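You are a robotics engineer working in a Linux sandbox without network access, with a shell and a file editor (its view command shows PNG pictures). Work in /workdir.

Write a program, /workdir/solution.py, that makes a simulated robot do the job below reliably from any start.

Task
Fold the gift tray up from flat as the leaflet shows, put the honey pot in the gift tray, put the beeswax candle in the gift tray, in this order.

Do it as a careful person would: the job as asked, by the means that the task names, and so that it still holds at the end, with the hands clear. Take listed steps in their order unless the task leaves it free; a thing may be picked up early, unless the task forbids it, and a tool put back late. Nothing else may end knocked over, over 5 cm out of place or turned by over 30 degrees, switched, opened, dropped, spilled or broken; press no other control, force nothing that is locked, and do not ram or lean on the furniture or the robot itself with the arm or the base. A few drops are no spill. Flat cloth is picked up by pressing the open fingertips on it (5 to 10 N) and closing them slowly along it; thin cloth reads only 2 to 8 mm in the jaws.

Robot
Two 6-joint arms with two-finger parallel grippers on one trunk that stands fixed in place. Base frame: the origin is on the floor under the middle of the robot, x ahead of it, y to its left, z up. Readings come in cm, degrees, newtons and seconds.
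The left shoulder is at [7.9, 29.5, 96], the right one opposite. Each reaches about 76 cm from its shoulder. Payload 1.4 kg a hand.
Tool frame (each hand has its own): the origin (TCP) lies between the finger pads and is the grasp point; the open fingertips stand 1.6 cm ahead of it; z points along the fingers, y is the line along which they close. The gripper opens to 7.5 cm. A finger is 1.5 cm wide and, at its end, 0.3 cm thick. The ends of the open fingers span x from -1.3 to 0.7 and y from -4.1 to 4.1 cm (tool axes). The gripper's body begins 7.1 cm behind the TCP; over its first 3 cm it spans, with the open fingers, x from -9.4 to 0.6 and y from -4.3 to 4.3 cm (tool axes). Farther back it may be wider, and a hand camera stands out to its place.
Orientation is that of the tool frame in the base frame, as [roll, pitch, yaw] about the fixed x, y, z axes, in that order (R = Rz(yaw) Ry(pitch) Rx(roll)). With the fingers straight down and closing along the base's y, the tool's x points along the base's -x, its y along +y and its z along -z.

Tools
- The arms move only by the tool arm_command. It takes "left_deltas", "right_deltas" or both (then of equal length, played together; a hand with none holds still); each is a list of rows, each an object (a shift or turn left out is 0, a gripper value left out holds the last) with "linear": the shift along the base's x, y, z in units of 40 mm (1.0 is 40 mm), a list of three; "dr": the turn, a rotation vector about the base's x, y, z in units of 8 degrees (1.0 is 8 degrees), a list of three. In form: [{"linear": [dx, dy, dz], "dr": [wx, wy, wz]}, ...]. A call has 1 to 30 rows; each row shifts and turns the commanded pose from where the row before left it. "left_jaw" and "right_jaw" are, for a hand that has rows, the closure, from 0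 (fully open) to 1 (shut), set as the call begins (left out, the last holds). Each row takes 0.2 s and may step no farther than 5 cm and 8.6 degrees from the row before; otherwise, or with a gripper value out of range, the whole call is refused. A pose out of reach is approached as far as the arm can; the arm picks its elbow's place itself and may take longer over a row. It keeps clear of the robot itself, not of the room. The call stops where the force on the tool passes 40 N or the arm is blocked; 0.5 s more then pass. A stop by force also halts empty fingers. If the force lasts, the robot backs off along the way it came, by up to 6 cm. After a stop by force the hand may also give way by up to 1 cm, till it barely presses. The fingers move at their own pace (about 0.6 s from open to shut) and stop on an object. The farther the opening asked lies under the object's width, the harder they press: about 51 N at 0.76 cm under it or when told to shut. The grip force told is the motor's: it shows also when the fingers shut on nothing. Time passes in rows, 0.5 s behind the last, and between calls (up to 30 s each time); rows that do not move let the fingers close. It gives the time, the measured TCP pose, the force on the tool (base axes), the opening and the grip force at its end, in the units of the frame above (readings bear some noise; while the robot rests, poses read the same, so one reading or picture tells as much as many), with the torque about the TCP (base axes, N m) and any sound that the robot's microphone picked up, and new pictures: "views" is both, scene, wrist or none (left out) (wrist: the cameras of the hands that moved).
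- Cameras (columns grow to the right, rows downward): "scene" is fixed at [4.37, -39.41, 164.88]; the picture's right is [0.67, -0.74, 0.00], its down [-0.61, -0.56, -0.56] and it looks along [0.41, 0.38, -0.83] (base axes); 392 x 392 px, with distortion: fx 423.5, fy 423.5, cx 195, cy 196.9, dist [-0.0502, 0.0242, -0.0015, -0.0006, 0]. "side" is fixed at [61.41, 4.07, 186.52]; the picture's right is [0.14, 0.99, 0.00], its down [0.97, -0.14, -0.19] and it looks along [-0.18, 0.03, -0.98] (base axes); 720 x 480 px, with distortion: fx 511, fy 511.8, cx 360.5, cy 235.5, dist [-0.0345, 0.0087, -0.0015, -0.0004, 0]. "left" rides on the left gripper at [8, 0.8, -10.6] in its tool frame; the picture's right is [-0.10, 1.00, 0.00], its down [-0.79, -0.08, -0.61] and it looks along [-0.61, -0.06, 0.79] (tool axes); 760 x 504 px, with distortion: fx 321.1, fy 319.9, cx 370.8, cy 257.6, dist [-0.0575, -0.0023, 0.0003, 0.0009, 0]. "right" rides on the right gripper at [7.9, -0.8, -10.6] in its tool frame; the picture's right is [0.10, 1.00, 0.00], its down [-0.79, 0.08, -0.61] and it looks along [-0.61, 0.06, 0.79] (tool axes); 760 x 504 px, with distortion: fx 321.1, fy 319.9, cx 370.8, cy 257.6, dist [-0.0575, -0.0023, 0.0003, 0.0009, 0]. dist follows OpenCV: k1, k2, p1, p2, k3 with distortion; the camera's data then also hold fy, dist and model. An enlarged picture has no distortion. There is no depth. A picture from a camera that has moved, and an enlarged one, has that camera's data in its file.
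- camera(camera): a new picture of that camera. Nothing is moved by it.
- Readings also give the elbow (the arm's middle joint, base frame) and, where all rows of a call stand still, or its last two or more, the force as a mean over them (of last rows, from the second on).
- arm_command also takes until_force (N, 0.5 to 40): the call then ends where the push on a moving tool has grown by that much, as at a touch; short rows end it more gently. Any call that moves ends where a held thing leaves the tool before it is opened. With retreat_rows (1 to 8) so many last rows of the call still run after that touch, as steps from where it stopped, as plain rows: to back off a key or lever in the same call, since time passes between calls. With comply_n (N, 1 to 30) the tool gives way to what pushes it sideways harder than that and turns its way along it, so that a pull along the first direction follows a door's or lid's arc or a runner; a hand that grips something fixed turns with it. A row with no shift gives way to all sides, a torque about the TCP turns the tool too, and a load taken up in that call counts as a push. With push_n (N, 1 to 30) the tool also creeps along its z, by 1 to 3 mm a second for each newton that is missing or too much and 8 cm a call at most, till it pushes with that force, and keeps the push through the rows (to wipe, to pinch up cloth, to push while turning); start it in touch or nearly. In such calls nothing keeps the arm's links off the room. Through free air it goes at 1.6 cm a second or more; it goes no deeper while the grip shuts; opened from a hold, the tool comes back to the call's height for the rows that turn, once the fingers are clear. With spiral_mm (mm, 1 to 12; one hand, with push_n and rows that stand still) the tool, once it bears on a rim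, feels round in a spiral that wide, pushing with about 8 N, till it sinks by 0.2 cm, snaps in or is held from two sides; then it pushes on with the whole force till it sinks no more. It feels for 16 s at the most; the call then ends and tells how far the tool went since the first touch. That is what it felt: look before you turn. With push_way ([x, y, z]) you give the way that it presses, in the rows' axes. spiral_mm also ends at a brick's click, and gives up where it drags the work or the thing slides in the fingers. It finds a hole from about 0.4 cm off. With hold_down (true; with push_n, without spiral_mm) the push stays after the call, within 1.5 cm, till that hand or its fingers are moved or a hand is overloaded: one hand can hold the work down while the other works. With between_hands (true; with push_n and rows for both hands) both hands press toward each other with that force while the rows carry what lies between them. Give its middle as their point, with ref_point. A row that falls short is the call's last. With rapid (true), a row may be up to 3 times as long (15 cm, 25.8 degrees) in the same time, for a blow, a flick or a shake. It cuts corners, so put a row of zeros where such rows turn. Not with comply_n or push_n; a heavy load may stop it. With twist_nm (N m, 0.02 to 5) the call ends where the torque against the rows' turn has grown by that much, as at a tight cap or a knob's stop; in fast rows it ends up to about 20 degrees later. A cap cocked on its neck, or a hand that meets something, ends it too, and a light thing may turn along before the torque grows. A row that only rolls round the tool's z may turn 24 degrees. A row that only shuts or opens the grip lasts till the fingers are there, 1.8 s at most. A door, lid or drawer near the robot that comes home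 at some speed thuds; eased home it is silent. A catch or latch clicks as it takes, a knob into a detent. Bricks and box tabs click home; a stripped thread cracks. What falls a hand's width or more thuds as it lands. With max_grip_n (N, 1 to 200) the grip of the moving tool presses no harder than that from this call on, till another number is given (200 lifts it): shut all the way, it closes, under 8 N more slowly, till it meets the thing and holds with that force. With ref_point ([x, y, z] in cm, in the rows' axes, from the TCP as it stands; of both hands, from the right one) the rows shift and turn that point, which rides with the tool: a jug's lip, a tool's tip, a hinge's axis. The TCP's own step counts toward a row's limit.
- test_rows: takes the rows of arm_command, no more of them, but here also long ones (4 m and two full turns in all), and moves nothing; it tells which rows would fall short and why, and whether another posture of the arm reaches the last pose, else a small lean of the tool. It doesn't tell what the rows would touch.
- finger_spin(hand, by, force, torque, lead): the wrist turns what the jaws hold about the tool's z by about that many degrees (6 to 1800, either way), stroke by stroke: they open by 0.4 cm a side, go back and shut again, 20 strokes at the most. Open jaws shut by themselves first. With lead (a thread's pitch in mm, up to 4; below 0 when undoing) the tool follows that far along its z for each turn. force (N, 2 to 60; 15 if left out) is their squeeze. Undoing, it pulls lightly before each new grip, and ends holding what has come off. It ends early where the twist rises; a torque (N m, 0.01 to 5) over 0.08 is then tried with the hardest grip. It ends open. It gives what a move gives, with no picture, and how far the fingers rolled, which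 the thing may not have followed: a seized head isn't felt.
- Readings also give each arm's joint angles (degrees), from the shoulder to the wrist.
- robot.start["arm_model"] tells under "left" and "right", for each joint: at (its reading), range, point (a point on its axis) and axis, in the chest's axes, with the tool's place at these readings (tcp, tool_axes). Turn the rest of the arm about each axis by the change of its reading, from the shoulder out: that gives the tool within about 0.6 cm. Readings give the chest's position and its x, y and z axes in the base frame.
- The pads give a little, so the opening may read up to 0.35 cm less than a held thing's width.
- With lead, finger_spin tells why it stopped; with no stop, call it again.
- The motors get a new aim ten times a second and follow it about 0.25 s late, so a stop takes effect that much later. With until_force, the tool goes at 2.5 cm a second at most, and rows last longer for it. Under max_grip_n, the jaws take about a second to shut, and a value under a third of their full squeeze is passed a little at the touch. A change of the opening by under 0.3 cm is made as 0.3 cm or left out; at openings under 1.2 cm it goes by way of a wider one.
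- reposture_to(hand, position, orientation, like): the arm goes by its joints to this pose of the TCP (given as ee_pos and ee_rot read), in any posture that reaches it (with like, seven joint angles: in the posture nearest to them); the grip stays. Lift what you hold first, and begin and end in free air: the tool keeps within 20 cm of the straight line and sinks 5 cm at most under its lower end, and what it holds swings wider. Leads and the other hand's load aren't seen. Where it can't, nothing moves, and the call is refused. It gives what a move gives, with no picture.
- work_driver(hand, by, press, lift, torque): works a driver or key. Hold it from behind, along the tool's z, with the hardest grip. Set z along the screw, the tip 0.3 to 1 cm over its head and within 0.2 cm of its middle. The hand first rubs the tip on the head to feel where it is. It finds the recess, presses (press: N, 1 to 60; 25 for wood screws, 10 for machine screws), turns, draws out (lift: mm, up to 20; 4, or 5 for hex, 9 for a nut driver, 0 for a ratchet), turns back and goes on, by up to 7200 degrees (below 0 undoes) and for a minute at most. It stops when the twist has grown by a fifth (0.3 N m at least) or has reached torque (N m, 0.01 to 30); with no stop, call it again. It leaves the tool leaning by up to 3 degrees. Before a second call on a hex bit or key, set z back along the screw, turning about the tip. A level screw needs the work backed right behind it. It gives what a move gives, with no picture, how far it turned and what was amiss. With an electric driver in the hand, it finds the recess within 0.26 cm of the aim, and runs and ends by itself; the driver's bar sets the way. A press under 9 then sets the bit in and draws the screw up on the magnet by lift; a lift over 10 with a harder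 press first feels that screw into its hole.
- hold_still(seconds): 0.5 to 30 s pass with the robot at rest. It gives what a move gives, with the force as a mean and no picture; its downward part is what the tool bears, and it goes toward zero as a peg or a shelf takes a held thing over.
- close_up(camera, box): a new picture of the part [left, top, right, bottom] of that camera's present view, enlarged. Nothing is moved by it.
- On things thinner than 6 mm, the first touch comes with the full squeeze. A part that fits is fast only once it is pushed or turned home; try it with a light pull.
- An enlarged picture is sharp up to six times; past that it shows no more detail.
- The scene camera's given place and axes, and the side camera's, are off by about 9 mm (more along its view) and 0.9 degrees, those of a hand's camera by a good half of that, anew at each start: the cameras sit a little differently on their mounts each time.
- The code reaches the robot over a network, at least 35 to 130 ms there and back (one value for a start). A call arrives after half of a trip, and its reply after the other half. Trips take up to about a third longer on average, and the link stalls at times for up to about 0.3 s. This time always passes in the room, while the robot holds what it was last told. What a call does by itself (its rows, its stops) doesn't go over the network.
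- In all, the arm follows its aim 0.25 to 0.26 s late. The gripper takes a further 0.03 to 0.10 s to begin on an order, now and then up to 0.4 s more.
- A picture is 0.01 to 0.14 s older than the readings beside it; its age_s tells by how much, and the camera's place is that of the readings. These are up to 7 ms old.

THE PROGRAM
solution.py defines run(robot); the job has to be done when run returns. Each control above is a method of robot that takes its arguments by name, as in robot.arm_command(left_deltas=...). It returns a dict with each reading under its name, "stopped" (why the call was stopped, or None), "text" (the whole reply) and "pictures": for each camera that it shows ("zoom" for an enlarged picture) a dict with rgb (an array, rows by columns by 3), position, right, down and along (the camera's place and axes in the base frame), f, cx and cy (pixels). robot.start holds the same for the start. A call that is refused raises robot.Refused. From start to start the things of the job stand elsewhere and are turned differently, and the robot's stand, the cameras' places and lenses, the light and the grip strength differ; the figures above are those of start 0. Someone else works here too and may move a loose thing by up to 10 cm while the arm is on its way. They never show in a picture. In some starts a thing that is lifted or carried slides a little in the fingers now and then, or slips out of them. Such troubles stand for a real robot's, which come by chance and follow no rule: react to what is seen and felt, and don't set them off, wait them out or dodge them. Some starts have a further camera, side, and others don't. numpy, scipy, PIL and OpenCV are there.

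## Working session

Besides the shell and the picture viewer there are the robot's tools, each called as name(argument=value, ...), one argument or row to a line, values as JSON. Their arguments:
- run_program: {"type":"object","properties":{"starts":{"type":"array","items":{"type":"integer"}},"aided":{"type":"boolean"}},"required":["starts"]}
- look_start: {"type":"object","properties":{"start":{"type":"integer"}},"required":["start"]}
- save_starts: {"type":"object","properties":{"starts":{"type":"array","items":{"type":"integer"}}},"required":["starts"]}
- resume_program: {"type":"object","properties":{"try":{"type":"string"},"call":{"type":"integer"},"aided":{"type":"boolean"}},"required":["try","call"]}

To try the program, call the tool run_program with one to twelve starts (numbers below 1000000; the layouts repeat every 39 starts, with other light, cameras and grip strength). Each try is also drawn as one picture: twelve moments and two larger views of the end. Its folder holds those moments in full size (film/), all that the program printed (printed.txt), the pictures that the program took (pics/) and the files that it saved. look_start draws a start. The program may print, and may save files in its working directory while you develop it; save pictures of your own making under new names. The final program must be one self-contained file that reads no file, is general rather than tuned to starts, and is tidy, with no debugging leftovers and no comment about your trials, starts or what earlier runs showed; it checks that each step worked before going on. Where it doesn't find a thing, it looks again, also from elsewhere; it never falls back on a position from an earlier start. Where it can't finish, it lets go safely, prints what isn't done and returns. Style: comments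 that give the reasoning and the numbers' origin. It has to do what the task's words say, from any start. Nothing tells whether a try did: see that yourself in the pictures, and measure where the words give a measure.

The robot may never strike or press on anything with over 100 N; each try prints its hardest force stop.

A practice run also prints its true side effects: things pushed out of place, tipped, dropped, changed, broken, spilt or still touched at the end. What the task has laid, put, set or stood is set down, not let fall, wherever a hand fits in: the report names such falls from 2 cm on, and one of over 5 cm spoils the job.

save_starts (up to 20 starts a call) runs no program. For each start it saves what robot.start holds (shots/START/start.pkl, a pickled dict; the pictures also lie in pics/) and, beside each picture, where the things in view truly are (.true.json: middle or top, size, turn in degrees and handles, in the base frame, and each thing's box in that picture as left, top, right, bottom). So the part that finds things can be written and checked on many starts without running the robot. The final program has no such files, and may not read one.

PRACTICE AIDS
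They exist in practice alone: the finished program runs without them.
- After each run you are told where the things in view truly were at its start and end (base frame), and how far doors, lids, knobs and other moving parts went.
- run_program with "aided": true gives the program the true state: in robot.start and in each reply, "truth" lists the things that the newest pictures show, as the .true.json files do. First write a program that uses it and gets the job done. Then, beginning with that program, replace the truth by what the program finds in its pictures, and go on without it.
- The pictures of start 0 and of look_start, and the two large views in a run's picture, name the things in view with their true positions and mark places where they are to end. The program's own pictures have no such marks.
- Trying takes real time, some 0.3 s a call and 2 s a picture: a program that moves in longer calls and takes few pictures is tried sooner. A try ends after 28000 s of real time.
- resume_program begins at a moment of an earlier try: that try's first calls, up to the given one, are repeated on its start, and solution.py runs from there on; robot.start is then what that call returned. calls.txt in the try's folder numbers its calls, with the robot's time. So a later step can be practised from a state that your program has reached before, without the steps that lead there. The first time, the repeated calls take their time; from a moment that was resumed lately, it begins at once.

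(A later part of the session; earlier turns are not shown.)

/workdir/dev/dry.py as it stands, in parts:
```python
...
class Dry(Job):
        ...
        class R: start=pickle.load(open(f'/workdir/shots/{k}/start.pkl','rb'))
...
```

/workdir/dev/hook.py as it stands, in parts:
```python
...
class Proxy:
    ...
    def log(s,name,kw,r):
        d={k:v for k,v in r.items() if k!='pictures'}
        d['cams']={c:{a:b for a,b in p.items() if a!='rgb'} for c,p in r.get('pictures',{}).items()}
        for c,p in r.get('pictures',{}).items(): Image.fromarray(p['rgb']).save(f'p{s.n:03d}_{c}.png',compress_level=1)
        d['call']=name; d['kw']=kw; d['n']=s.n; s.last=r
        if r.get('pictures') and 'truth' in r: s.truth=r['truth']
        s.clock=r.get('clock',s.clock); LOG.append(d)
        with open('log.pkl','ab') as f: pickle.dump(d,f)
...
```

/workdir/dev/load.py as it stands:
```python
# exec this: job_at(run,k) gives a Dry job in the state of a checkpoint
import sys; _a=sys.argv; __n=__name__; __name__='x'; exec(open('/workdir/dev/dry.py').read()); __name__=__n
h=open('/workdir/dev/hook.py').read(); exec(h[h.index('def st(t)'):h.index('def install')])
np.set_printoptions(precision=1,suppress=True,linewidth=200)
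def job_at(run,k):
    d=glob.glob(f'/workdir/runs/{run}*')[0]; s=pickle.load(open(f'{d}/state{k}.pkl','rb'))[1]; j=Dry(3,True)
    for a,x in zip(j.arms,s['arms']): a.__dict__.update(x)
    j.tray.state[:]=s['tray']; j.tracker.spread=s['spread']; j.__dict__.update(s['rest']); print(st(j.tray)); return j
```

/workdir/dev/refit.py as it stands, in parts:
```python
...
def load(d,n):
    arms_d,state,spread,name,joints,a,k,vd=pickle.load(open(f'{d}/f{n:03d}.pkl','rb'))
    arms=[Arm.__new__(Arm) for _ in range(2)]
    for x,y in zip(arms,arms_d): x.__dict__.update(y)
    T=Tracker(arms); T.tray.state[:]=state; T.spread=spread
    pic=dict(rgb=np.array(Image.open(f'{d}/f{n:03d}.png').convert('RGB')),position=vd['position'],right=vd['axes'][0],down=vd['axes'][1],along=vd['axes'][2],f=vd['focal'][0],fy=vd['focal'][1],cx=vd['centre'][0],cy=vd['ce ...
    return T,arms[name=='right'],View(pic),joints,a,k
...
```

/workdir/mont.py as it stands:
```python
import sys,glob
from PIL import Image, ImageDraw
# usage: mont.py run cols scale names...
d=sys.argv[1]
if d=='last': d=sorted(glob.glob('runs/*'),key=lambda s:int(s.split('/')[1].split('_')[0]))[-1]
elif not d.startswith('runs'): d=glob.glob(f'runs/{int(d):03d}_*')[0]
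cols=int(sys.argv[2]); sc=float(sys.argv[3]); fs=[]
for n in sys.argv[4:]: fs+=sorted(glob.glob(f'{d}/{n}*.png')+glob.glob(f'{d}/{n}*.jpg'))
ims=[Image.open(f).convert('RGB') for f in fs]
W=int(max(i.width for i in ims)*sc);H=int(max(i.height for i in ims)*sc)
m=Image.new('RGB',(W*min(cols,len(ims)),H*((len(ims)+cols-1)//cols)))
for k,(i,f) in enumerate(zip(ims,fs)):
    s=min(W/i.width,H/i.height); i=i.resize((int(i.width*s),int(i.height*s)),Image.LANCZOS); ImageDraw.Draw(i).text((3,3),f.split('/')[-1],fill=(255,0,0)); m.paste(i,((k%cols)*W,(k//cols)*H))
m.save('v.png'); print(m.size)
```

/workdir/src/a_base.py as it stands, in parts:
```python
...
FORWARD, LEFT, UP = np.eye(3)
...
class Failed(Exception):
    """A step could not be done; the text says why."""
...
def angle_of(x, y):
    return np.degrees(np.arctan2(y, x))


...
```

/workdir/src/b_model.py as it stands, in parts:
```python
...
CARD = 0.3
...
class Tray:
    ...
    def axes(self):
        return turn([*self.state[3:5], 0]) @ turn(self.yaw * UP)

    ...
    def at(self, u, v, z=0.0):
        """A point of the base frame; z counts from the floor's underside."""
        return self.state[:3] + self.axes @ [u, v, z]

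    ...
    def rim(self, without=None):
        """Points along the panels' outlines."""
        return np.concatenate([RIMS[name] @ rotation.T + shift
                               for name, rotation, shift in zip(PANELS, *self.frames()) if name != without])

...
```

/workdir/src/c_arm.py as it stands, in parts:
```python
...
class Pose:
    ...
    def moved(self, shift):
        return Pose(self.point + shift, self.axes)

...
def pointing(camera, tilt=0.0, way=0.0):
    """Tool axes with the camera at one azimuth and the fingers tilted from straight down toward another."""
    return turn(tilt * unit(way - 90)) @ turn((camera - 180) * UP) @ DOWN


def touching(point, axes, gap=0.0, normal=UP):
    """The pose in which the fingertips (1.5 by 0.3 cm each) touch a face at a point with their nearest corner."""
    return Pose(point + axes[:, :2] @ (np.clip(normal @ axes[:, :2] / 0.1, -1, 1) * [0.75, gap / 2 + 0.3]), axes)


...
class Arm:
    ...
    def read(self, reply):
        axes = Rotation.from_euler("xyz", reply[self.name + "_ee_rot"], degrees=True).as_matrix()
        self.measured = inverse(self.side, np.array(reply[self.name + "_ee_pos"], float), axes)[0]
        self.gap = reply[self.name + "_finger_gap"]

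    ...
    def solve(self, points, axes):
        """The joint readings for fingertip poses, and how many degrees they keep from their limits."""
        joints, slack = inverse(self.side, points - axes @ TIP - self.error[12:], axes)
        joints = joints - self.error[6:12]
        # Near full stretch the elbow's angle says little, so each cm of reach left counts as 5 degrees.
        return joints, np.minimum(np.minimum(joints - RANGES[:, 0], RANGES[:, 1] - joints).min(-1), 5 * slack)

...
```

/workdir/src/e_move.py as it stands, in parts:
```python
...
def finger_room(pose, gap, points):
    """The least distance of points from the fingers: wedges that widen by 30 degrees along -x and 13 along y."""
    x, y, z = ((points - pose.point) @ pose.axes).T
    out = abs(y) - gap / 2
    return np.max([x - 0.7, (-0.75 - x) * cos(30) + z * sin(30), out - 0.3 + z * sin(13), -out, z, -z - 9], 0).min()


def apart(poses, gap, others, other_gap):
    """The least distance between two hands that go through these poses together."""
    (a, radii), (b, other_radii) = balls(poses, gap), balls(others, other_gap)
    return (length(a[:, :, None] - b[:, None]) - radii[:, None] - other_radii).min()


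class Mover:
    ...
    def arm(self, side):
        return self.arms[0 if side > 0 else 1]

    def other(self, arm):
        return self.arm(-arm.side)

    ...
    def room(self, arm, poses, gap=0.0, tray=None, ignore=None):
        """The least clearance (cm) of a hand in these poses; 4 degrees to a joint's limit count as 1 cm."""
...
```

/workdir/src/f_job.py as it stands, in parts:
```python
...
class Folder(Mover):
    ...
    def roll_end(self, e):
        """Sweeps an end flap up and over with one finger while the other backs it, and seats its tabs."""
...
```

```bash
cd /workdir && sed -n '/=== step 4 /,/=== step 5 /p' runs/052_start16*/out.txt | cut -c1-170 | uniq -c; sed -n '/=== step 5 /,/=== step 6 /p' runs/052_start26*/out.txt | cut -c1-170 | uniq -c
```

```text
      1 === step 4 call 60 t76
      1 >>> first_wall []
      1    test left  (row 9: the arm would meet the other arm; short by 1.8 cm and 31.0 deg
      1    test left  (row 9: the arm would meet the other arm; short by 1.4 cm and 25.0 deg
      1    test left  (row 10: the arm would meet the other arm; short by 1.9 cm and 33.0 de
      1    test left  (row 10: the arm would meet the other arm; short by 1.8 cm and 33.0 de
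      1    choose seesaw the blank 240 best 4.1 took 4.1 [('wall', 1), 0.9] l cam-162 tilt37 way-27 r cam167 tilt32 way86
      1 66 t83 first_wall:1337 l 36.6,12.5,6.3 off -0.4,0.1,-0.4 2° gap 5.46
      1 66 t83 first_wall:1337 r 20.6,-3.7,3.6 off -0.4,-0.1,-0.1 1° gap 0.0
      1 68 fit31 l ok 103/140 m3 (31.8,0.3,-0.0) y6.1 E1/0/1/0 O0/0/1/1/0/0
      1 68 fit32 r ok 111/130 m13 (31.6,0.3,0.0) y5.9 E1/2/1/-1 O0/0/0/2/0/0
      1 69 t86 first_wall:1340 l 36.6,12.5,3.3 off -0.0,0.1,-0.2 1° gap 5.46
      1 69 t86 first_wall:1340 r 17.1,-3.7,0.6 off -0.0,-0.2,0.1 1° gap 0.0
      1 70 t88 tip:1344 r 17.1,-3.7,0.4 off -0.0,-0.1,0.1 0° gap 0.0 F [ 0.  0. -4.]
      1 72 fit33 r BAD 0/7 m10 (31.4,0.3,2.1) l0,-9 y5.9 E1/2/1/-1 O0/0/0/2/0/0 | T (30.6,0.6,1.4) l5,0 y7.0 O0/0/0/-4/0/0
      1 72 fit34 l BAD 34/104 m5 (31.4,0.3,2.1) l0,-9 y5.9 E1/2/1/-1 O0/0/0/2/0/0
      1 72 fit35 r BAD 0/26 m3 (31.4,0.3,2.1) l0,-9 y5.9 E1/2/1/-1 O0/0/0/2/0/0
      1 72 fit36 l BAD 16/76 m4 (31.4,0.3,2.1) l0,-9 y5.9 E1/2/1/-1 O0/0/0/2/0/0
      1 FAILED the tray was not seen first_wall:1346 scoop:1298 look:1043
      1 73 t90 back_off:1730 l 36.6,12.5,3.3 off 0.1,-0.0,0.1 0° gap 7.44
      1 75 t94 back_off:1738 l 35.0,26.0,14.0 off 0.3,0.2,-0.1 1° gap 7.46
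      1 77 t100 back_off:1738 r 18.1,-26.0,14.0 off 0.0,0.1,0.1 1° gap 0.0
      1 80 t105 review:1160 l 30.5,14.5,22.8 off -0.3,-0.3,-0.1 1° gap 7.46
      1 80 t105 review:1160 r 30.5,-13.8,22.8 off -0.1,0.0,-0.1 1° gap 0.0
      1 82 fit37 l ok 195/228 m1 (31.5,0.1,0.0) y5.8 W0/1 E1/1/1/1 O1/0/1/2/0/0 | T (30.7,0.6,0.1) y7.0
      1 82 fit38 r ok 174/196 m3 (31.6,0.3,-0.0) y5.9 E1/1/1/0 O0/0/1/2/0/0
      1    notice h [45.3 39.6] T[43.7, 39.5, 77.2] b [ 42.4 -23.3] T[41.6, -22.6, 76.7] 0.0s
      1 <<< (31.6,0.3,-0.0) y5.9 E1/1/1/0 O0/0/1/2/0/0 | T (30.7,0.6,0.1) y7.0 edge 18.7
      1 === step 5 call 82 t105
      1 === step 5 call 82 t112
      1 >>> first_wall []
      1    test left  (row 8: the arm would meet the other arm; short by 2.1 cm and 26.0 deg
      1    test left  (row 7: the arm would meet the other arm; short by 0.3 cm and 6.0 degr
      1    test left  (row 8: the arm would meet the other arm; short by 0.3 cm and 5.0 degr
      1    test left  (row 8: the arm would meet the other arm; short by 2.2 cm and 26.0 deg
      1    test left  (row 8: the arm would meet the other arm; short by 2.2 cm and 27.0 deg
      1    test left  (row 7: the arm would meet the other arm; short by 0.3 cm and 6.0 degr
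      1    test left  (row 8: the arm would meet the other arm; short by 2.4 cm and 29.0 deg
      1    test left  (row 8: the arm would meet the other arm; short by 0.4 cm and 6.0 degr
      1    choose seesaw the blank 240 best 4.1 took 4.1 [('wall', 1), 0.9] l cam-176 tilt27 way-57 r cam166 tilt28 way81
      1 92 t118 first_wall:1337 l 37.6,11.2,6.2 off -0.3,0.1,-0.3 1° gap 5.47
      1 92 t118 first_wall:1337 r 20.1,-4.0,3.6 off -0.4,-0.3,-0.2 1° gap 0.0
      1 94 fit61 l ok 115/141 m4 (31.0,0.0,-0.0) y-2.0 E1/-1/1/0 O0/0/1/1/0/0
      1 94 fit62 r ok 97/108 m10 (30.8,0.1,0.0) y-2.1 W1/0 E0/1/1/0 O0/0/1/1/0/0
      1 95 t121 first_wall:1340 l 37.6,11.2,3.2 off -0.2,0.1,-0.0 0° gap 5.47
      1 95 t121 first_wall:1340 r 16.6,-4.0,0.6 off 0.1,-0.3,0.1 1° gap 0.0
      1 96 t122 tip:1344 r 16.6,-4.0,0.4 off 0.2,-0.2,-0.2 0° gap 0.0 F [ 0.  0. -3.]
      1 98 fit63 r BAD 0/11 m3 (30.7,0.1,1.9) l0,-9 y-2.1 W1/0 E0/1/1/0 O0/0/1/1/0/0 | T (29.5,-0.3,3.2) l14,0 y-3.0 O0/0/0/-4/0/0
      1 98 fit64 l BAD 3/114 m2 (30.7,0.1,1.9) l0,-9 y-2.1 W1/0 E0/1/1/0 O0/0/1/1/0/0
      1 98 fit65 r BAD 0/29 m3 (30.7,0.1,1.9) l0,-9 y-2.1 W1/0 E0/1/1/0 O0/0/1/1/0/0
      1 98 fit66 l BAD 21/71 m0 (30.7,0.1,1.9) l0,-9 y-2.1 W1/0 E0/1/1/0 O0/0/1/1/0/0
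      1 FAILED the tray was not seen first_wall:1346 scoop:1298 look:1043
      1 99 t125 back_off:1730 l 37.6,11.2,3.2 off 0.1,-0.0,0.2 1° gap 7.47
      1 101 t129 back_off:1738 l 37.0,26.0,14.0 off 0.2,0.1,-0.2 1° gap 7.47
      1 103 t135 back_off:1738 r 17.8,-26.0,14.0 off 0.1,0.2,-0.2 1° gap 0.0
      1 106 t140 review:1160 l 30.0,14.2,22.5 off -0.2,-0.1,0.1 1° gap 7.47
      1 106 t140 review:1160 r 30.0,-14.1,22.5 off -0.0,-0.0,-0.2 0° gap 0.0
      1 108 fit67 l ok 192/215 m1 (30.6,-0.2,0.0) y-2.8 W-1/0 O0/0/1/1/0/0 | T (30.0,-0.3,0.1) y-3.0 O0/0/0/-1/0/0
      1 108 fit68 r ok 179/203 m2 (30.7,-0.2,-0.0) y-3.0 E0/0/1/-1 O0/0/1/1/0/0
      1    notice b [ 43.1 -25. ] T[41.9, -25.0, 76.7] h [45. 39.] T[44.4, 38.1, 77.2] 0.0s
      1 <<< (30.7,-0.2,-0.0) y-3.0 E0/0/1/-1 O0/0/1/1/0/0 | T (30.0,-0.3,0.1) y-3.0 O0/0/0/-1/0/0 edge 18.2
      1 === step 6 call 108 t140
```

```bash
cd /workdir && sed -n '/=== step 19 /,/=== step 20 /p' runs/052_start26*/out.txt | cut -c1-200 | head -5; cat > /tmp/d.py <<'E'
exec(open('/workdir/dev/load.py').read())
for run,k,e in (('052_start0',18,-1),('052_start26',19,-1)):
    j=job_at(run,k)
    def choose(s,options,what):
        options=sorted([o for o in options],key=lambda o:-o[0]); print(len(options),sum(o[0]>0 for o in options))
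        for o in options[:8]:
            print('%.2f'%o[0],*[f'{arm.name[0]} {p[-1].point} cam{angle_of(*p[-1].axes[:2,0]):.0f} tilt{np.degrees(np.arccos(-p[-1].axes[2,2])):.0f} way{angle_of(*p[-1].axes[:2,2]):.0f}' for arm,p in o[1].items()])
        raise Failed('x')
    Dry.choose=choose
    try: j.roll_end(e)
    except Failed: pass
    d=glob.glob(f'/workdir/runs/{run}*')[0]; L=[]; f=open(d+'/log.pkl','rb')
    while True:
        try: L.append(pickle.load(f))
        except EOFError: break
    n=pickle.load(open(f'{d}/state{k}.pkl','rb'))[0]
    for l in L[n+1:n+3]: print(l['call'],l['text'][:600], {a:len(b) for a,b in l['kw'].items()})
E
python3 /tmp/d.py
```

```text
=== step 19 call 379 t613
>>> roll_end [-1]
   test left  (row 6: the arm would meet the robot's body; short by 3.0 cm and 6.0 d
   test left  (row 6: the arm would meet the robot's body; short by 4.3 cm and 0.0 d
FAILED no posture was found to roll an end roll_end:1555 pin:1451 choose:1854 choose:993
(35.1,4.5,0.0) y-89.7 W88/88 E89/85/89/83 O89/90/90/30/3/3
183 2
0.76 l [35.1 12.4 74.8] cam-180 tilt0 way0 r [33.4  0.7 74.7] cam176 tilt28 way45
0.32 l [35.1 12.4 74.8] cam-180 tilt0 way0 r [33.3 -1.5 74.7] cam180 tilt28 way0
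-0.29 l [35.1 12.4 74.8] cam-180 tilt0 way0 r [32.7  1.1 74.7] cam-90 tilt28 way90
-0.53 l [35.1 12.4 74.8] cam-180 tilt0 way0 r [35.9  0.7 74.7] cam176 tilt28 way45
-0.88 l [35.1 12.4 74.8] cam-180 tilt0 way0 r [35.8  0.2 74.7] cam131 tilt28 way0
-1.05 l [35.1 12.4 74.8] cam-180 tilt0 way0 r [33.3  0.5 74.7] cam180 tilt28 way0
-1.07 l [35.1 12.4 74.8] cam-180 tilt0 way0 r [33.  -0.8 74.5] cam-89 tilt14 way45
-1.08 l [35.1 12.4 74.8] cam-180 tilt0 way0 r [35.4  1.2 74.7] cam-86 tilt28 way45
test_rows right hand would fall short: row 6, 7, 8, 9, 10, 11, 12, 13, 14, 15, 16, 17 (row 6: the arm would meet the robot's body; short by 0.5 cm and 1.0 degrees; no clear posture reaches the last pose from here; it does with the tool turned by [-11.0, 10.0, 0.0] degrees about the base axes) {'left_deltas': 17, 'right_deltas': 17}
test_rows right hand would fall short: row 7, 8, 9, 10, 11, 12, 13, 14, 15, 16, 17, 18 (row 7: the arm would meet the robot's body; short by 2.8 cm and 5.0 degrees; no clear posture reaches the last pose from here; it does with the tool turned by [-10.0, 10.0, -5.0] degrees about the base axes) {'left_deltas': 18, 'right_deltas': 18}
(34.9,0.3,0.0) y89.8 W88/87 E89/82/89/83 O90/90/90/29/1/1
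202 2
0.74 r [34.9 -7.6 74.8] cam180 tilt0 way0 l [33.1  4.1 74.7] cam-176 tilt28 way-45
0.32 r [34.9 -7.6 74.8] cam180 tilt0 way0 l [33.1  6.3 74.7] cam180 tilt28 way0
-0.31 r [34.9 -7.6 74.8] cam180 tilt0 way0 l [32.4  3.7 74.7] cam90 tilt28 way-90
-0.55 r [34.9 -7.6 74.8] cam180 tilt0 way0 l [35.6  4.1 74.7] cam-176 tilt28 way-45
-0.88 r [34.9 -7.6 74.8] cam180 tilt0 way0 l [35.6  4.6 74.7] cam-131 tilt28 way0
-1.04 r [34.9 -7.6 74.8] cam180 tilt0 way0 l [33.1  4.3 74.7] cam180 tilt28 way0
-1.07 r [34.9 -7.6 74.8] cam180 tilt0 way0 l [32.7  5.6 74.5] cam89 tilt14 way-45
-1.08 r [34.9 -7.6 74.8] cam180 tilt0 way0 l [35.2  3.6 74.7] cam86 tilt28 way-45
test_rows left hand would fall short: row 6, 7, 8, 9, 10, 11, 12, 13, 14, 15, 16, 17 (row 6: the arm would meet the robot's body; short by 3.0 cm and 6.0 degrees; no clear posture reaches the last pose from here; it does with the tool turned by [-10.0, 10.0, -4.0] degrees about the base axes) {'right_deltas': 17, 'left_deltas': 17}
test_rows left hand would fall short: row 6, 7, 8, 9, 10, 11, 12, 13, 14, 15, 16, 17, 18 (row 6: the arm would meet the robot's body; short by 4.3 cm and 0.0 degrees; no clear posture reaches the last pose from here; it does with the tool turned by [0.0, 15.0, 1.0] degrees about the base axes) {'right_deltas': 18, 'left_deltas': 18}
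```

```bash
cd /workdir && cat > /tmp/d.py <<'E'
exec(open('/workdir/dev/load.py').read())
def desc(arm,p): return f'{arm.name[0]} cam{angle_of(*p.axes[:2,0]):.0f} tilt{np.degrees(np.arccos(-p.axes[2,2])):.0f} way{angle_of(*p.axes[:2,2]):.0f}'
for run,k,e in (('052_start0',18,-1),('052_start26',19,-1)):
    j=job_at(run,k)
    def pin(s,works,spots,swept,what,gap):
        tray=s.tray; walls=tray.rim('floor'); print([round(w[0],2) for w in works])
        a,worker,poses=max(works,key=lambda w:w[0]); holder=s.other(worker); R=[]
        for u,v in itertools.product((3,4,5,6),(-3,-1.5,0,1.5,3)):
          for cam,tilt,way in itertools.product(range(60,301,30),(7,14,21,28,35),range(0,360,30)):
            touch=touching(tray.at(-e*u,v,CARD),pointing(cam,tilt,way)); pin=[touch.moved(7.5*UP),touch]
            c=apart(poses,gap,pin[1:],0)-5
            if c<0.3: continue
            f=2*finger_room(touch,0,walls)-0.5
            if f<0.3: continue
            b=s.room(holder,pin,0,tray)
            if b>0.3: R.append((min(b,c,f),b,c,f,u,v,cam,tilt,way,holder.solve(touch.point,touch.axes)[0]))
        R.sort(key=lambda r:-r[0]); print(len(R))
        for r in R[:22]: print('%.1f b%.1f c%.1f f%.1f'%r[:4],*r[4:])
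    Dry.pin=pin
    j.roll_end(e)
E
python3 /tmp/d.py
```

```text
(35.1,4.5,0.0) y-89.7 W88/88 E89/85/89/83 O89/90/90/30/3/3
[np.float64(-11.88), np.float64(2.96)]
8
0.8 b1.8 c1.0 f0.8 4 -1.5 270 35 60 [ 49.3  29.9 129.2 -15.   82.9 -39.4]
0.7 b1.7 c0.8 f0.7 4 -1.5 180 35 30 [ 47.7  29.8 129.1 -14.   99.   44. ]
0.6 b1.6 c0.8 f0.6 4 -3 270 35 90 [ 42.8  31.9 122.2  -0.9  64.1 -42. ]
0.5 b1.5 c0.5 f0.5 3 -1.5 150 28 30 [ 45.3  31.4 125.   -5.   96.1  73. ]
0.4 b1.4 c0.4 f0.4 5 -3 270 28 90 [ 44.3  32.6 117.8   7.8  69.4 -42.7]
0.4 b1.4 c0.4 f0.4 6 -3 270 21 60 [ 50.4  31.6 119.2   7.1  85.6 -39.6]
0.3 b1.5 c0.3 f0.5 6 -1.5 180 35 0 [ 53.2  32.1 121.2   2.6 116.4  47.1]
0.3 b2.0 c0.3 f1.0 5 -1.5 270 28 60 [ 48.9  30.9 123.   -2.9  83.8 -40.4]
(34.9,0.3,0.0) y89.8 W88/87 E89/82/89/83 O90/90/90/29/1/1
[np.float64(2.92), np.float64(-10.18)]
8
0.9 b1.9 c1.0 f0.9 4 1.5 90 35 300 [ 43.9  24.6 139.6 -18.8  78.6 -41.5]
0.6 b1.6 c0.8 f0.6 4 1.5 180 35 330 [ 42.   24.7 139.6 -19.4  94.6  41.7]
0.5 b1.5 c0.8 f0.5 4 3 90 35 270 [ 37.   26.9 131.2  -1.7  60.5 -45.7]
0.5 b1.5 c0.5 f0.5 3 1.5 210 28 330 [ 39.5  26.2 135.4 -10.   92.2  70.2]
0.4 b1.4 c0.4 f0.4 6 3 90 21 300 [ 45.4  25.5 130.3   3.1  82.6 -41.9]
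0.3 b1.4 c0.3 f0.4 6 1.5 180 35 0 [ 48.6  25.9 133.5  -5.  113.3  44.7]
0.3 b1.3 c0.4 f0.3 5 3 90 28 270 [ 38.7  27.2 127.5   6.1  66.3 -46. ]
0.3 b1.9 c0.3 f0.9 5 1.5 90 28 300 [ 43.7  25.2 133.7  -6.7  80.2 -42.7]
```

```bash
cd /workdir && sed -n '/=== step 4 /,/=== step 5 /p;/=== step 6 /,/=== step 9 /p' runs/052_start5*/out.txt | grep -v "test \|back_off\|review\|notice" | cut -c1-170; python3 mont.py runs/052_start16* 2 0.8 o033 o034 o031 o032
```

```text
=== step 4 call 56 t76
>>> first_wall []
   choose seesaw the blank 240 best 4.1 took 4.1 [('wall', 1), 1.3] l cam176 tilt22 way-94 r cam168 tilt35 way90
60 t81 first_wall:1337 l 34.7,11.2,6.1 off -0.5,0.1,-0.1 1° gap 5.55
60 t81 first_wall:1337 r 19.0,-1.4,3.6 off -0.4,-0.2,-0.1 1° gap 0.0
62 fit29 l ok 146/173 m4 (30.9,0.1,-0.0) y-3.9 E1/-2/0/0 O0/0/1/-3/-3/-3
62 fit30 r ok 102/129 m17 (30.7,0.2,0.0) y-4.1 W1/0 E1/0/0/1 O0/0/1/-3/-3/-3
63 t84 first_wall:1340 l 34.7,11.2,3.1 off -0.2,0.1,-0.0 1° gap 5.55
63 t84 first_wall:1340 r 15.5,-1.4,0.6 off 0.1,-0.3,0.2 1° gap 0.0
64 t86 tip:1344 r 15.5,-1.4,0.4 off 0.0,-0.3,0.3 1° gap 0.0 F [ 0.  0. -3.]
66 fit31 r ok 42/55 m8 (30.3,0.7,0.9) l-2,0 y-4.4 W-1/-1 E1/0/0/2 O0/0/1/-3/-3/-3 | T (31.1,0.2,0.4) l1,0 y-5.0 O0/0/0/-4/0/0
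66 fit32 l ok 94/133 m2 (30.1,0.5,0.7) y-4.2 W-1/-1 E2/1/1/1 O-1/1/2/-3/-3/-3
67 t88 tip:1344 r 15.6,-1.5,0.3 off 0.1,-0.3,0.2 1° gap 0.0 F [ 0.  0. -5.]
69 fit33 r ok 41/49 m1 (29.8,0.4,2.8) l1,-10 y-4.4 W0/-1 E2/0/1/1 O-1/1/2/-3/-3/-3 | T (30.8,0.2,2.6) l10,0 y-5.0 O0/0/0/-5/0/0
69 fit34 l ok 62/83 m0 (29.8,0.5,2.8) l0,-9 y-4.4 W-1/-1 E1/0/1/1 O-1/1/2/-3/-3/-3
70 t90 scoop:1291 l 33.5,7.0,3.1 off -0.4,0.2,-0.2 1° gap 5.55
   !! 71 ["right hand out of reach, approached as far as the arm can=row 3 (row 3: the arm would meet the robot's body; short by 0.5 cm and 1.0 degrees)"]
71 t91 first_wall:1347 r 15.4,-1.7,0.9 off 0.0,0.0,0.0 0° gap 0.0
FAILED a move ended early (right hand out of reach, approached as far as the arm can) first_wall:1347
83 fit35 l ok 203/232 m10 (30.9,-1.6,0.0) y-11.5 E1/-2/0/1 O0/0/1/-3/-3/-3 | T (31.4,-1.4,0.1) y-12.0 E0/0/0/1
83 fit36 r ok 174/203 m4 (31.0,-1.5,-0.0) y-11.5 E0/-1/0/1 O0/0/1/-3/-3/-3
<<< (31.0,-1.5,-0.0) y-11.5 E0/-1/0/1 O0/0/1/-3/-3/-3 | T (31.4,-1.4,0.1) y-12.0 E0/0/0/1 edge 17.5
=== step 5 call 83 t109
=== step 6 call 101 t130
>>> first_wall []
   choose seesaw the blank 240 best 4.1 took 3.9 [('wall', 1), 0.6] l cam177 tilt22 way-93 r cam168 tilt35 way90
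107 t135 first_wall:1337 l 35.0,11.0,6.1 off -0.5,0.1,-0.3 1° gap 5.51
107 t135 first_wall:1337 r 19.7,-4.0,3.6 off -0.5,-0.2,-0.2 1° gap 0.0
109 fit45 l ok 145/174 m3 (31.4,-0.2,-0.0) y-2.5 E1/-1/0/1 O0/0/1/1/0/0
109 fit46 r ok 116/136 m15 (31.2,-0.1,-0.0) y-2.8 W1/0 E1/0/0/1 O0/0/1/4/1/0
110 t138 first_wall:1340 l 35.0,11.0,3.1 off -0.4,0.1,-0.2 0° gap 5.51
110 t138 first_wall:1340 r 16.2,-4.0,0.6 off -0.0,-0.2,0.1 1° gap 0.0
111 t140 tip:1344 r 16.2,-4.0,0.5 off 0.0,-0.2,0.0 1° gap 0.0 F [ 0.  0. -6.]
113 fit47 r BAD 9/30 m18 (31.0,-0.1,2.3) l0,-9 y-2.8 W1/0 E1/0/0/1 O0/0/1/4/1/0 | T (31.8,-0.2,0.1) y-3.0 E0/0/0/1 O0/0/0/-1/0/0
113 fit48 l BAD 20/158 m4 (31.0,-0.1,2.3) l0,-9 y-2.8 W1/0 E1/0/0/1 O0/0/1/4/1/0
113 fit49 r BAD 12/47 m3 (31.0,-0.1,2.3) l0,-9 y-2.8 W1/0 E1/0/0/1 O0/0/1/4/1/0
113 fit50 l BAD 16/97 m5 (31.0,-0.1,2.3) l0,-9 y-2.8 W1/0 E1/0/0/1 O0/0/1/4/1/0
FAILED the tray was not seen first_wall:1346 scoop:1298 look:1043
123 fit51 l ok 203/233 m2 (31.2,-0.3,0.0) y-3.1 E1/-1/0/2 O0/0/1/4/1/0
123 fit52 r ok 180/211 m4 (31.3,-0.3,-0.0) y-3.0 E1/-1/0/1 O0/0/1/4/1/0
<<< (31.3,-0.3,-0.0) y-3.0 E1/-1/0/1 O0/0/1/4/1/0 | T (31.8,-0.2,0.1) y-3.0 E0/0/0/1 O0/0/0/-1/0/0 edge 17.5
=== step 7 call 123 t158
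>>> first_wall []
   choose seesaw the blank 240 best 4.0 took 3.7 [('wall', 1), 0.6] l cam177 tilt22 way-93 r cam168 tilt35 way90
151 t165 first_wall:1337 l 34.9,10.9,6.1 off -0.3,0.0,-0.3 1° gap 5.51
151 t165 first_wall:1337 r 19.7,-2.0,3.6 off -0.6,-0.2,-0.1 1° gap 0.0
153 fit53 l ok 143/174 m4 (31.3,-0.2,-0.0) y-2.8 E2/-1/0/1 O0/0/2/4/1/0
153 fit54 r ok 103/125 m11 (31.2,-0.1,0.0) y-3.0 W1/0 E1/1/0/2 O0/0/1/3/1/0
154 t168 first_wall:1340 l 34.9,10.9,3.1 off -0.4,0.0,-0.3 1° gap 5.51
154 t168 first_wall:1340 r 16.2,-2.0,0.6 off 0.1,-0.3,0.1 1° gap 0.0
155 t170 tip:1344 r 16.2,-2.0,0.5 off 0.2,-0.3,0.1 0° gap 0.0 F [ 0.  0. -6.]
157 fit55 r ok 52/71 m11 (31.0,0.3,0.4) y-2.7 W-1/-2 E1/1/0/2 O0/0/1/3/1/0 | T (31.7,-0.2,0.1) y-3.0 E0/0/0/1 O0/0/0/-1/0/0
157 fit56 l ok 103/142 m2 (30.9,0.2,0.3) y-2.8 W-1/-1 E2/1/1/2 O-1/1/2/3/1/0
158 t173 tip:1344 r 16.2,-2.1,0.5 off 0.2,-0.3,0.1 1° gap 0.0 F [  0.   0. -11.]
160 fit57 r ok 57/73 m11 (30.7,0.3,0.4) y-2.8 W-1/-2 E2/-1/1/2 O-1/1/2/3/1/0
160 fit58 l ok 94/134 m2 (30.7,0.2,0.3) y-2.7 W-1/-2 E2/-1/1/2 O-2/1/3/3/1/0
161 t174 tip:1344 r 16.2,-2.1,0.4 off 0.2,-0.3,0.2 1° gap 0.0 F [  0.   0. -12.]
163 fit59 r ok 59/75 m11 (30.7,0.3,0.5) l-1,0 y-2.7 W-1/-2 E2/-2/1/2 O-2/1/3/3/1/0
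163 fit60 l ok 91/131 m1 (30.7,0.2,0.4) y-2.8 W-1/-2 E1/-2/0/2 O-2/1/3/3/1/0
164 t176 tip:1344 r 16.2,-2.1,0.3 off 0.2,-0.3,0.3 1° gap 0.0 F [  0.   0. -12.]
166 fit61 r ok 56/70 m10 (30.6,0.3,0.6) y-2.8 W-1/-3 E1/-2/0/2 O-2/1/3/3/1/0 | T (31.7,-0.2,0.1) y-3.0 E0/0/0/1 O0/0/0/-2/0/0
166 fit62 l ok 90/129 m2 (30.6,0.2,0.4) y-2.7 W-1/-2 E1/-2/0/2 O-2/1/3/3/1/0
167 t177 tip:1344 r 16.2,-2.1,0.2 off 0.2,-0.3,0.4 1° gap 0.0 F [  0.   0. -12.]
169 fit63 r ok 58/74 m10 (30.7,0.3,0.6) l-1,0 y-2.7 W-2/-3 E1/-2/0/2 O-2/1/3/3/1/0
169 fit64 l ok 91/128 m1 (30.7,0.2,0.4) y-2.7 W-1/-2 E1/-1/0/2 O-2/1/3/3/1/0
170 t179 tip:1344 r 16.1,-2.1,0.1 off 0.2,-0.3,0.5 1° gap 0.0 F [  0.   0. -12.]
172 fit65 r ok 51/69 m10 (30.8,0.3,0.7) l-1,0 y-2.7 W-3/-4 E1/-1/0/2 O-2/1/3/3/1/0
172 fit66 l ok 91/129 m2 (30.7,0.2,0.4) y-2.7 W-1/-2 E1/-1/1/2 O-2/1/3/3/1/0
FAILED the blank did not tip up first_wall:1346 scoop:1299
182 fit67 l ok 199/231 m2 (31.1,-0.3,0.0) y-3.4 W-1/-1 E1/-2/0/2 O-1/1/2/3/1/0 | T (31.8,-0.2,0.1) y-3.0 E0/0/0/1
182 fit68 r ok 177/208 m3 (31.2,-0.3,-0.0) y-3.3 W0/-1 E1/-1/0/1 O-1/1/2/3/1/0
<<< (31.2,-0.3,-0.0) y-3.3 W0/-1 E1/-1/0/1 O-1/1/2/3/1/0 | T (31.8,-0.2,0.1) y-3.0 E0/0/0/1 edge 17.5
=== step 8 call 182 t196
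>>> first_wall []
   choose seesaw the blank 240 best 4.1 took 4.0 [('wall', 1), 0.9] l cam-178 tilt27 way-58 r cam168 tilt35 way90
185 t201 first_wall:1337 l 38.1,10.9,6.2 off -0.5,0.1,-0.3 1° gap 5.51
185 t201 first_wall:1337 r 19.4,-1.9,3.6 off -0.6,-0.3,-0.2 1° gap 0.0
187 fit69 l ok 120/150 m4 (31.2,-0.2,-0.0) y-3.1 W0/-1 E1/-1/0/1 O-1/0/2/3/1/0
187 fit70 r ok 112/132 m14 (31.1,-0.2,0.0) y-3.3 W1/-1 E1/1/0/1 O0/0/2/2/0/0
188 t204 first_wall:1340 l 38.1,10.9,3.2 off -0.6,0.1,-0.2 1° gap 5.51
188 t204 first_wall:1340 r 15.9,-1.9,0.6 off 0.2,-0.2,0.2 0° gap 0.0
189 t205 tip:1344 r 15.9,-1.9,0.5 off 0.2,-0.2,0.2 1° gap 0.0 F [ 0.  0. -3.]
191 fit71 r BAD 10/47 m13 (30.9,-0.2,1.9) l0,-8 y-3.3 W1/-1 E1/1/0/1 O0/0/2/2/0/0 | T (31.7,-0.2,0.1) y-3.0 E0/0/0/1
191 fit72 l BAD 32/149 m5 (30.9,-0.2,1.9) l0,-8 y-3.3 W1/-1 E1/1/0/1 O0/0/2/2/0/0
191 fit73 r ok 35/43 m2 (31.0,0.2,0.2) l1,0 y-2.7 W1/-1 E1/1/0/1 O0/0/2/2/0/0
191 fit74 l ok 107/146 m1 (30.5,0.2,0.3) y-2.7 W0/-1 E2/1/1/1 O-1/0/2/2/0/0
192 t208 tip:1344 r 15.9,-1.9,0.3 off 0.3,-0.2,0.2 1° gap 0.0 F [ 0.  0. -6.]
194 fit75 r BAD 0/44 m13 (30.4,0.2,2.0) l0,-7 y-2.7 W0/-1 E2/1/1/1 O-1/0/2/2/0/0 | T (31.7,-0.2,0.1) y-3.0 E0/0/0/1 O0/0/0/-1/0/0
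194 fit76 l BAD 29/141 m4 (30.4,0.2,2.0) l0,-7 y-2.7 W0/-1 E2/1/1/1 O-1/0/2/2/0/0
194 fit77 r ok 35/42 m2 (30.4,0.2,0.3) y-2.8 W0/-1 E2/1/1/1 O-1/0/2/2/0/0
194 fit78 l ok 106/144 m0 (30.6,0.2,0.3) y-2.8 W-1/-2 E2/1/1/1 O-1/0/2/2/0/0
195 t210 tip:1344 r 15.9,-1.9,0.2 off 0.3,-0.2,0.3 1° gap 0.0 F [ 0.  0. -9.]
197 fit79 r ok 34/40 m6 (30.4,0.6,0.8) l-3,0 y-3.0 W-2/-2 E2/1/1/1 O-1/0/2/2/0/0 | T (31.7,-0.2,0.1) y-3.0 E0/0/0/1 O0/0/0/-2/0/0
197 fit80 l ok 99/137 m2 (30.4,0.2,0.4) y-2.7 W-1/-2 E1/1/1/1 O-1/0/2/2/0/0
198 t212 tip:1344 r 15.9,-1.9,0.1 off 0.3,-0.2,0.4 1° gap 0.0 F [  0.   0. -12.]
200 fit81 r ok 35/41 m6 (30.3,0.6,0.8) l-3,0 y-2.9 W-3/-3 E1/1/1/1 O-1/0/2/2/0/0 | T (31.7,-0.2,0.2) y-3.0 E0/0/0/1 O0/0/0/-2/0/0
200 fit82 l ok 97/136 m1 (30.4,0.2,0.5) y-2.7 W-2/-2 E1/1/1/1 O-2/1/3/2/0/0
201 t213 tip:1344 r 15.9,-1.9,-0.0 off 0.3,-0.2,0.5 1° gap 0.0 F [  0.   0. -12.]
203 fit83 r ok 36/42 m6 (30.3,0.6,0.9) l-3,0 y-2.9 W-3/-3 E1/1/1/1 O-2/1/3/2/0/0 | T (31.7,-0.2,0.2) y-3.0 E0/0/0/1 O0/0/0/-3/0/0
203 fit84 l ok 93/133 m1 (30.4,0.2,0.6) l1,0 y-2.7 W-3/-3 E1/1/1/1 O-2/1/3/2/0/0
204 t215 tip:1344 r 15.9,-1.9,-0.1 off 0.3,-0.2,0.7 1° gap 0.0 F [  0.   0. -12.]
206 fit85 r ok 36/42 m6 (30.2,0.6,1.0) l-3,0 y-2.9 W-4/-3 E1/1/1/1 O-2/1/3/2/0/0
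206 fit86 l ok 91/130 m1 (30.4,0.2,0.6) l1,0 y-2.7 W-3/-3 E1/1/0/1 O-2/1/3/2/0/0
FAILED the blank did not tip up first_wall:1346 scoop:1299
216 fit87 l ok 195/225 m4 (30.9,-0.3,0.0) y-3.6 W-1/-1 E1/-2/0/2 O-1/1/3/2/0/0 | T (31.7,-0.2,0.1) y-4.0 E0/0/0/1
216 fit88 r ok 178/208 m3 (31.1,-0.3,-0.0) y-3.5 W0/-1 E0/-1/0/0 O-1/1/3/2/0/0
<<< (31.1,-0.3,-0.0) y-3.5 W0/-1 E0/-1/0/0 O-1/1/3/2/0/0 | T (31.7,-0.2,0.1) y-4.0 E0/0/0/1 edge 17.5
=== step 9 call 216 t232
(1216, 806)
```

View /workdir/v.png

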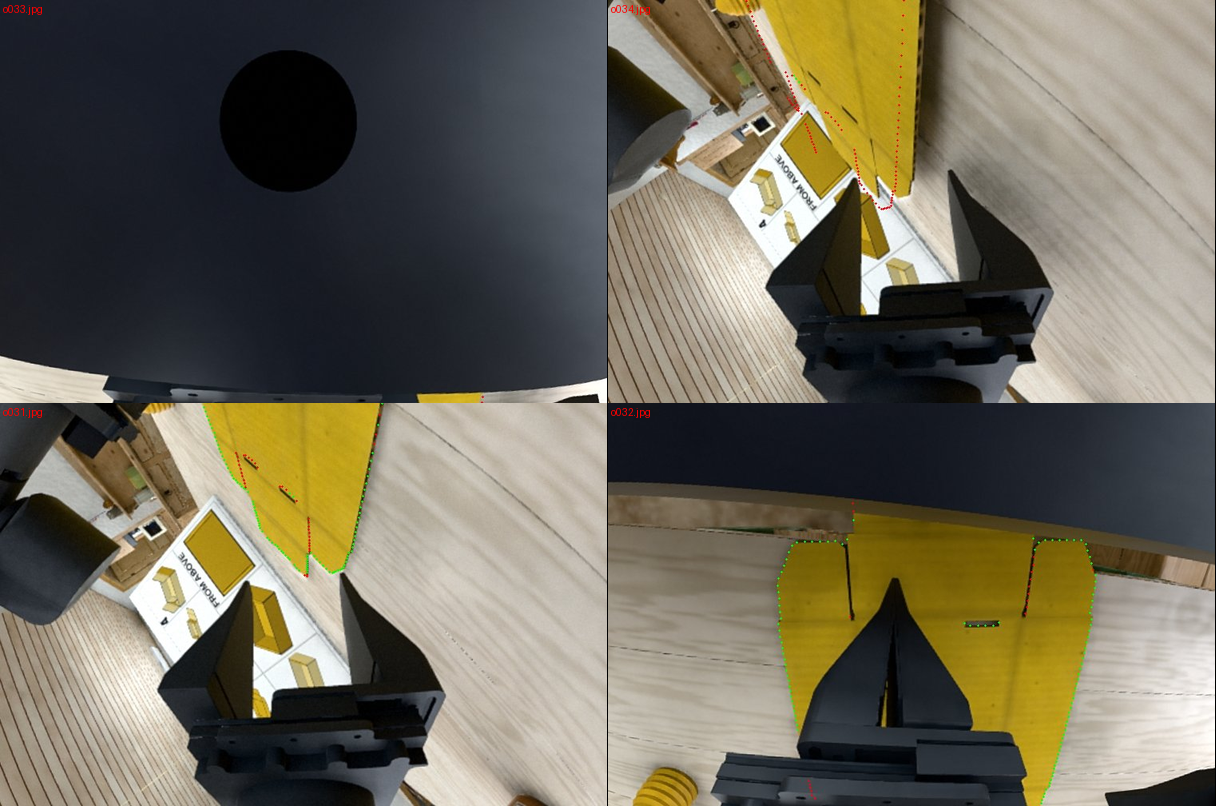

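```bash
cd /workdir && ls dev; cat dev/guard*.py 2>/dev/null | head -60; cat runs/051*/printed.txt | head -60; python3 - <<'E'
from PIL import Image
a=Image.open('/workdir/start0/pics/000_side.png').convert('RGB'); b=Image.open('/workdir/runs/052_start16/film.png').convert('RGB'); print(a.size,b.size)
import glob; print(sorted(glob.glob('/workdir/runs/052_start16/film/*')))
E
```

```text
cam.py
dry.py
e1.py
e10.py
e11.py
e12.py
e13.py
e2.py
e3.py
e4.py
e5.py
e6.py
e7.py
e8.py
e9.py
ears.py
forces.py
hook.py
imp.py
kin.py
lib0.py
load.py
nofold.py
probe.py
probe2.py
refit.py
resurvey.py
t1.py
t2.py
t3.py
tfit.py
truth.py
w_ear.py
why.py
x1.py
x2.py
x3.py
180 0 180 x None clear 7.4 spare 51 room -0.4 (row 10: the arm would meet the ro
180 15 180 x 17.0 clear 4.7 spare 43 room 1.5 (row 9: the arm would meet the rob
180 15 210 x 18.0 clear 4.5 spare 51 room 1.2 (row 8: the arm would meet the rob
180 15 150 x 18.0 clear 4.5 spare 35 room 1.2 (row 9: the arm would meet the rob
180 30 180 x 16.0 clear 1.6 spare 32 room 2.4 (row 8: the arm would meet the rob
180 30 210 x 16.0 clear 1.3 spare 50 room 1.8 (row 8: the arm would meet the rob
180 30 150 x 16.0 clear 1.3 spare 20 room 1.8 (row 8: the arm would meet the rob
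180 45 180 x 15.0 clear -1.6 spare 19 room 0.8 (row 7: the arm would meet the rob
180 45 210 x 16.0 clear -2.1 spare 43 room 1.4 (row 7: the arm would meet the rob
180 45 150 x None clear -2.1 spare -9 room -2.3 R
150 0 180 x None clear 7.3 spare 49 room -0.4 (row 9: the arm would meet the rob
150 15 180 x 20.0 clear 4.4 spare 38 room 1.2 (row 9: the arm would meet the rob
150 15 210 x None clear 4.9 spare 47 room 0.4 (row 9: the arm would meet the rob
150 15 150 x 20.0 clear 4.6 spare 32 room 1.5 (row 9: the arm would meet the rob
150 30 180 x 18.0 clear 1.1 spare 27 room 1.9 (row 8: the arm would meet the rob
150 30 210 x 20.0 clear 2.0 spare 43 room 0.8 (row 9: the arm would meet the rob
150 30 150 x 18.0 clear 1.5 spare 15 room 2.4 (row 9: the arm would meet the rob
150 45 180 x 17.0 clear -2.3 spare 13 room 1.5 (row 8: the arm would meet the rob
150 45 210 x 18.0 clear -1.1 spare 37 room 1.4 (row 8: the arm would meet the rob
150 45 150 x None clear -1.7 spare -12 room -3.1 R
120 0 180 x None clear 7.5 spare 49 room -0.4 (row 9: the arm would meet the rob
120 15 180 x None clear 5.1 spare 37 room 2.1 (row 9: the arm would meet the rob
120 15 210 x None clear 6.0 spare 46 room 1.6 (row 9: the arm would meet the rob
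120 15 150 x None clear 4.7 spare 30 room 2.3 (row 9: the arm would meet the rob
120 30 180 x 20.0 clear 2.1 spare 24 room 4.7 (row 8: the arm would meet the rob
120 30 210 x 20.0 clear 4.0 spare 42 room 3.4 (row 8: the arm would meet the rob
120 30 150 x 20.0 clear 1.4 spare 12 room 3.0 (row 9: the arm would meet the rob
120 45 180 x 19.0 clear -0.9 spare 9 room 2.1 (row 8: the arm would meet the rob
120 45 210 x 19.0 clear 1.6 spare 35 room 3.2 (row 8: the arm would meet the rob
120 45 150 x None clear -2.0 spare -13 room -3.4 R
90 0 180 x None clear 8.1 spare 49 room -0.8 (row 9: the arm would meet the rob
90 15 180 x None clear 6.5 spare 37 room 1.8 (row 9: the arm would meet the rob
90 15 210 x None clear 6.7 spare 47 room 1.5 (row 9: the arm would meet the rob
90 15 150 x None clear 5.6 spare 31 room 1.4 (row 9: the arm would meet the rob
90 30 180 x 20.0 clear 4.5 spare 24 room 3.8 (row 9: the arm would meet the rob
90 30 210 x None clear 4.8 spare 41 room 4.3 (row 9: the arm would meet the rob
90 30 150 x None clear 2.7 spare 11 room 2.8 (row 10: the arm would meet the ro
90 45 180 x 19.0 clear 2.1 spare 9 room 2.2 (row 9: the arm would meet the rob
90 45 210 x 19.0 clear 2.6 spare 35 room 5.0 (row 8: the arm would meet the rob
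90 45 150 x None clear -0.3 spare -12 room -3.0 R
60 0 180 x None clear 8.2 spare 51 room -2.0 (row 8: the arm would meet the rob
60 15 180 x None clear 6.8 spare 39 room -0.2 (row 8: the arm would meet the rob
60 15 210 x None clear 7.2 spare 49 room -0.6 (row 8: the arm would meet the rob
60 15 150 x None clear 6.6 spare 32 room -0.3 (row 8: the arm would meet the rob
60 30 180 x None clear 4.8 spare 24 room 3.0 (row 9: the arm would meet the rob
60 30 210 x None clear 5.6 spare 43 room 2.2 (row 8: the arm would meet the rob
60 30 150 x None clear 4.6 spare 12 room 2.3 (row 9: the arm would meet the rob
60 45 180 x 20.0 clear 2.6 spare 8 room 2.0 (row 10: the arm would meet the ro
60 45 210 x None clear 2.2 spare 33 room 3.1 (row 9: the arm would meet the rob
60 45 150 x None clear 2.2 spare -10 room -2.5 R
(720, 480) (1280, 1000)
['/workdir/runs/052_start16/film/00_0s.png', '/workdir/runs/052_start16/film/01_17s.png', '/workdir/runs/052_start16/film/02_38s.png', '/workdir/runs/052_start16/film/03_50s.png', '/workdir/runs/052_start16/film/04_68s.png', '/workdir/runs/052_start16/film/05_88s.png', '/workdir/runs/052_start16/film/06_106s.png', '/workdir/runs/052_start16/film/07_129s.png', '/workdir/runs/052_start16/film/08_156s.png', '/workdir/runs/052_start16/film/09_179s.png', '/workdir/runs/052_start16/film/10_211s.png', '/workdir/runs/052_start16/film/11_244s.png']
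```

```bash
cd /workdir && cat dev/probe2.py | head -50; python3 - <<'E'
from PIL import Image
a=Image.open('/workdir/start0/pics/000_side.png').convert('RGB'); b=Image.open('/workdir/runs/052_start16/film/05_88s.png').convert('RGB'); print(b.size)
c=Image.new('RGB',(a.width+b.width,max(a.height,b.height))); c.paste(a,(0,0)); c.paste(b,(a.width,0)); c.save('v.png')
E
```

```text
def run(robot):
    j=Job(robot); arm=j.arms[0]; j.synchronise(arm)
    ROOT=np.array([[x,y,-8.8] for x in (-9.4,0.6) for y in (-4.3,4.3)]+[[10.4,0,-13.5]])
    for cam in (180,150,120,90,60):
        for tilt,way in [(0,180)]+list(itertools.product((15,30,45),(180,210,150))):
            axes=pointing(cam,tilt,way); least=None; why=''
            for x in np.arange(20,12.4,-1.0):
                touch=touching(np.array([x,3,74.3]),axes); poses=[touch.moved([3.5,0,3]),touch,touch.moved(-1.2*UP)]
                try: why=j.objection({arm:j.route(arm,poses[0])[:-1]+poses})
                except Failed as e: why=str(e)
                if why: break
                least=x
            n=turn(-8*LEFT)@UP; clear=((touch.point+ROOT@axes.T-[x,3,74.3])@n).min()
            print(cam,tilt,way,'x',least,'clear %.1f'%clear,'spare %.0f'%j.spare(arm,poses),'room %.1f'%j.room(arm,poses),'R' if 'cannot reach' in why else why[why.find('('):][:34])
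(640, 400)
```

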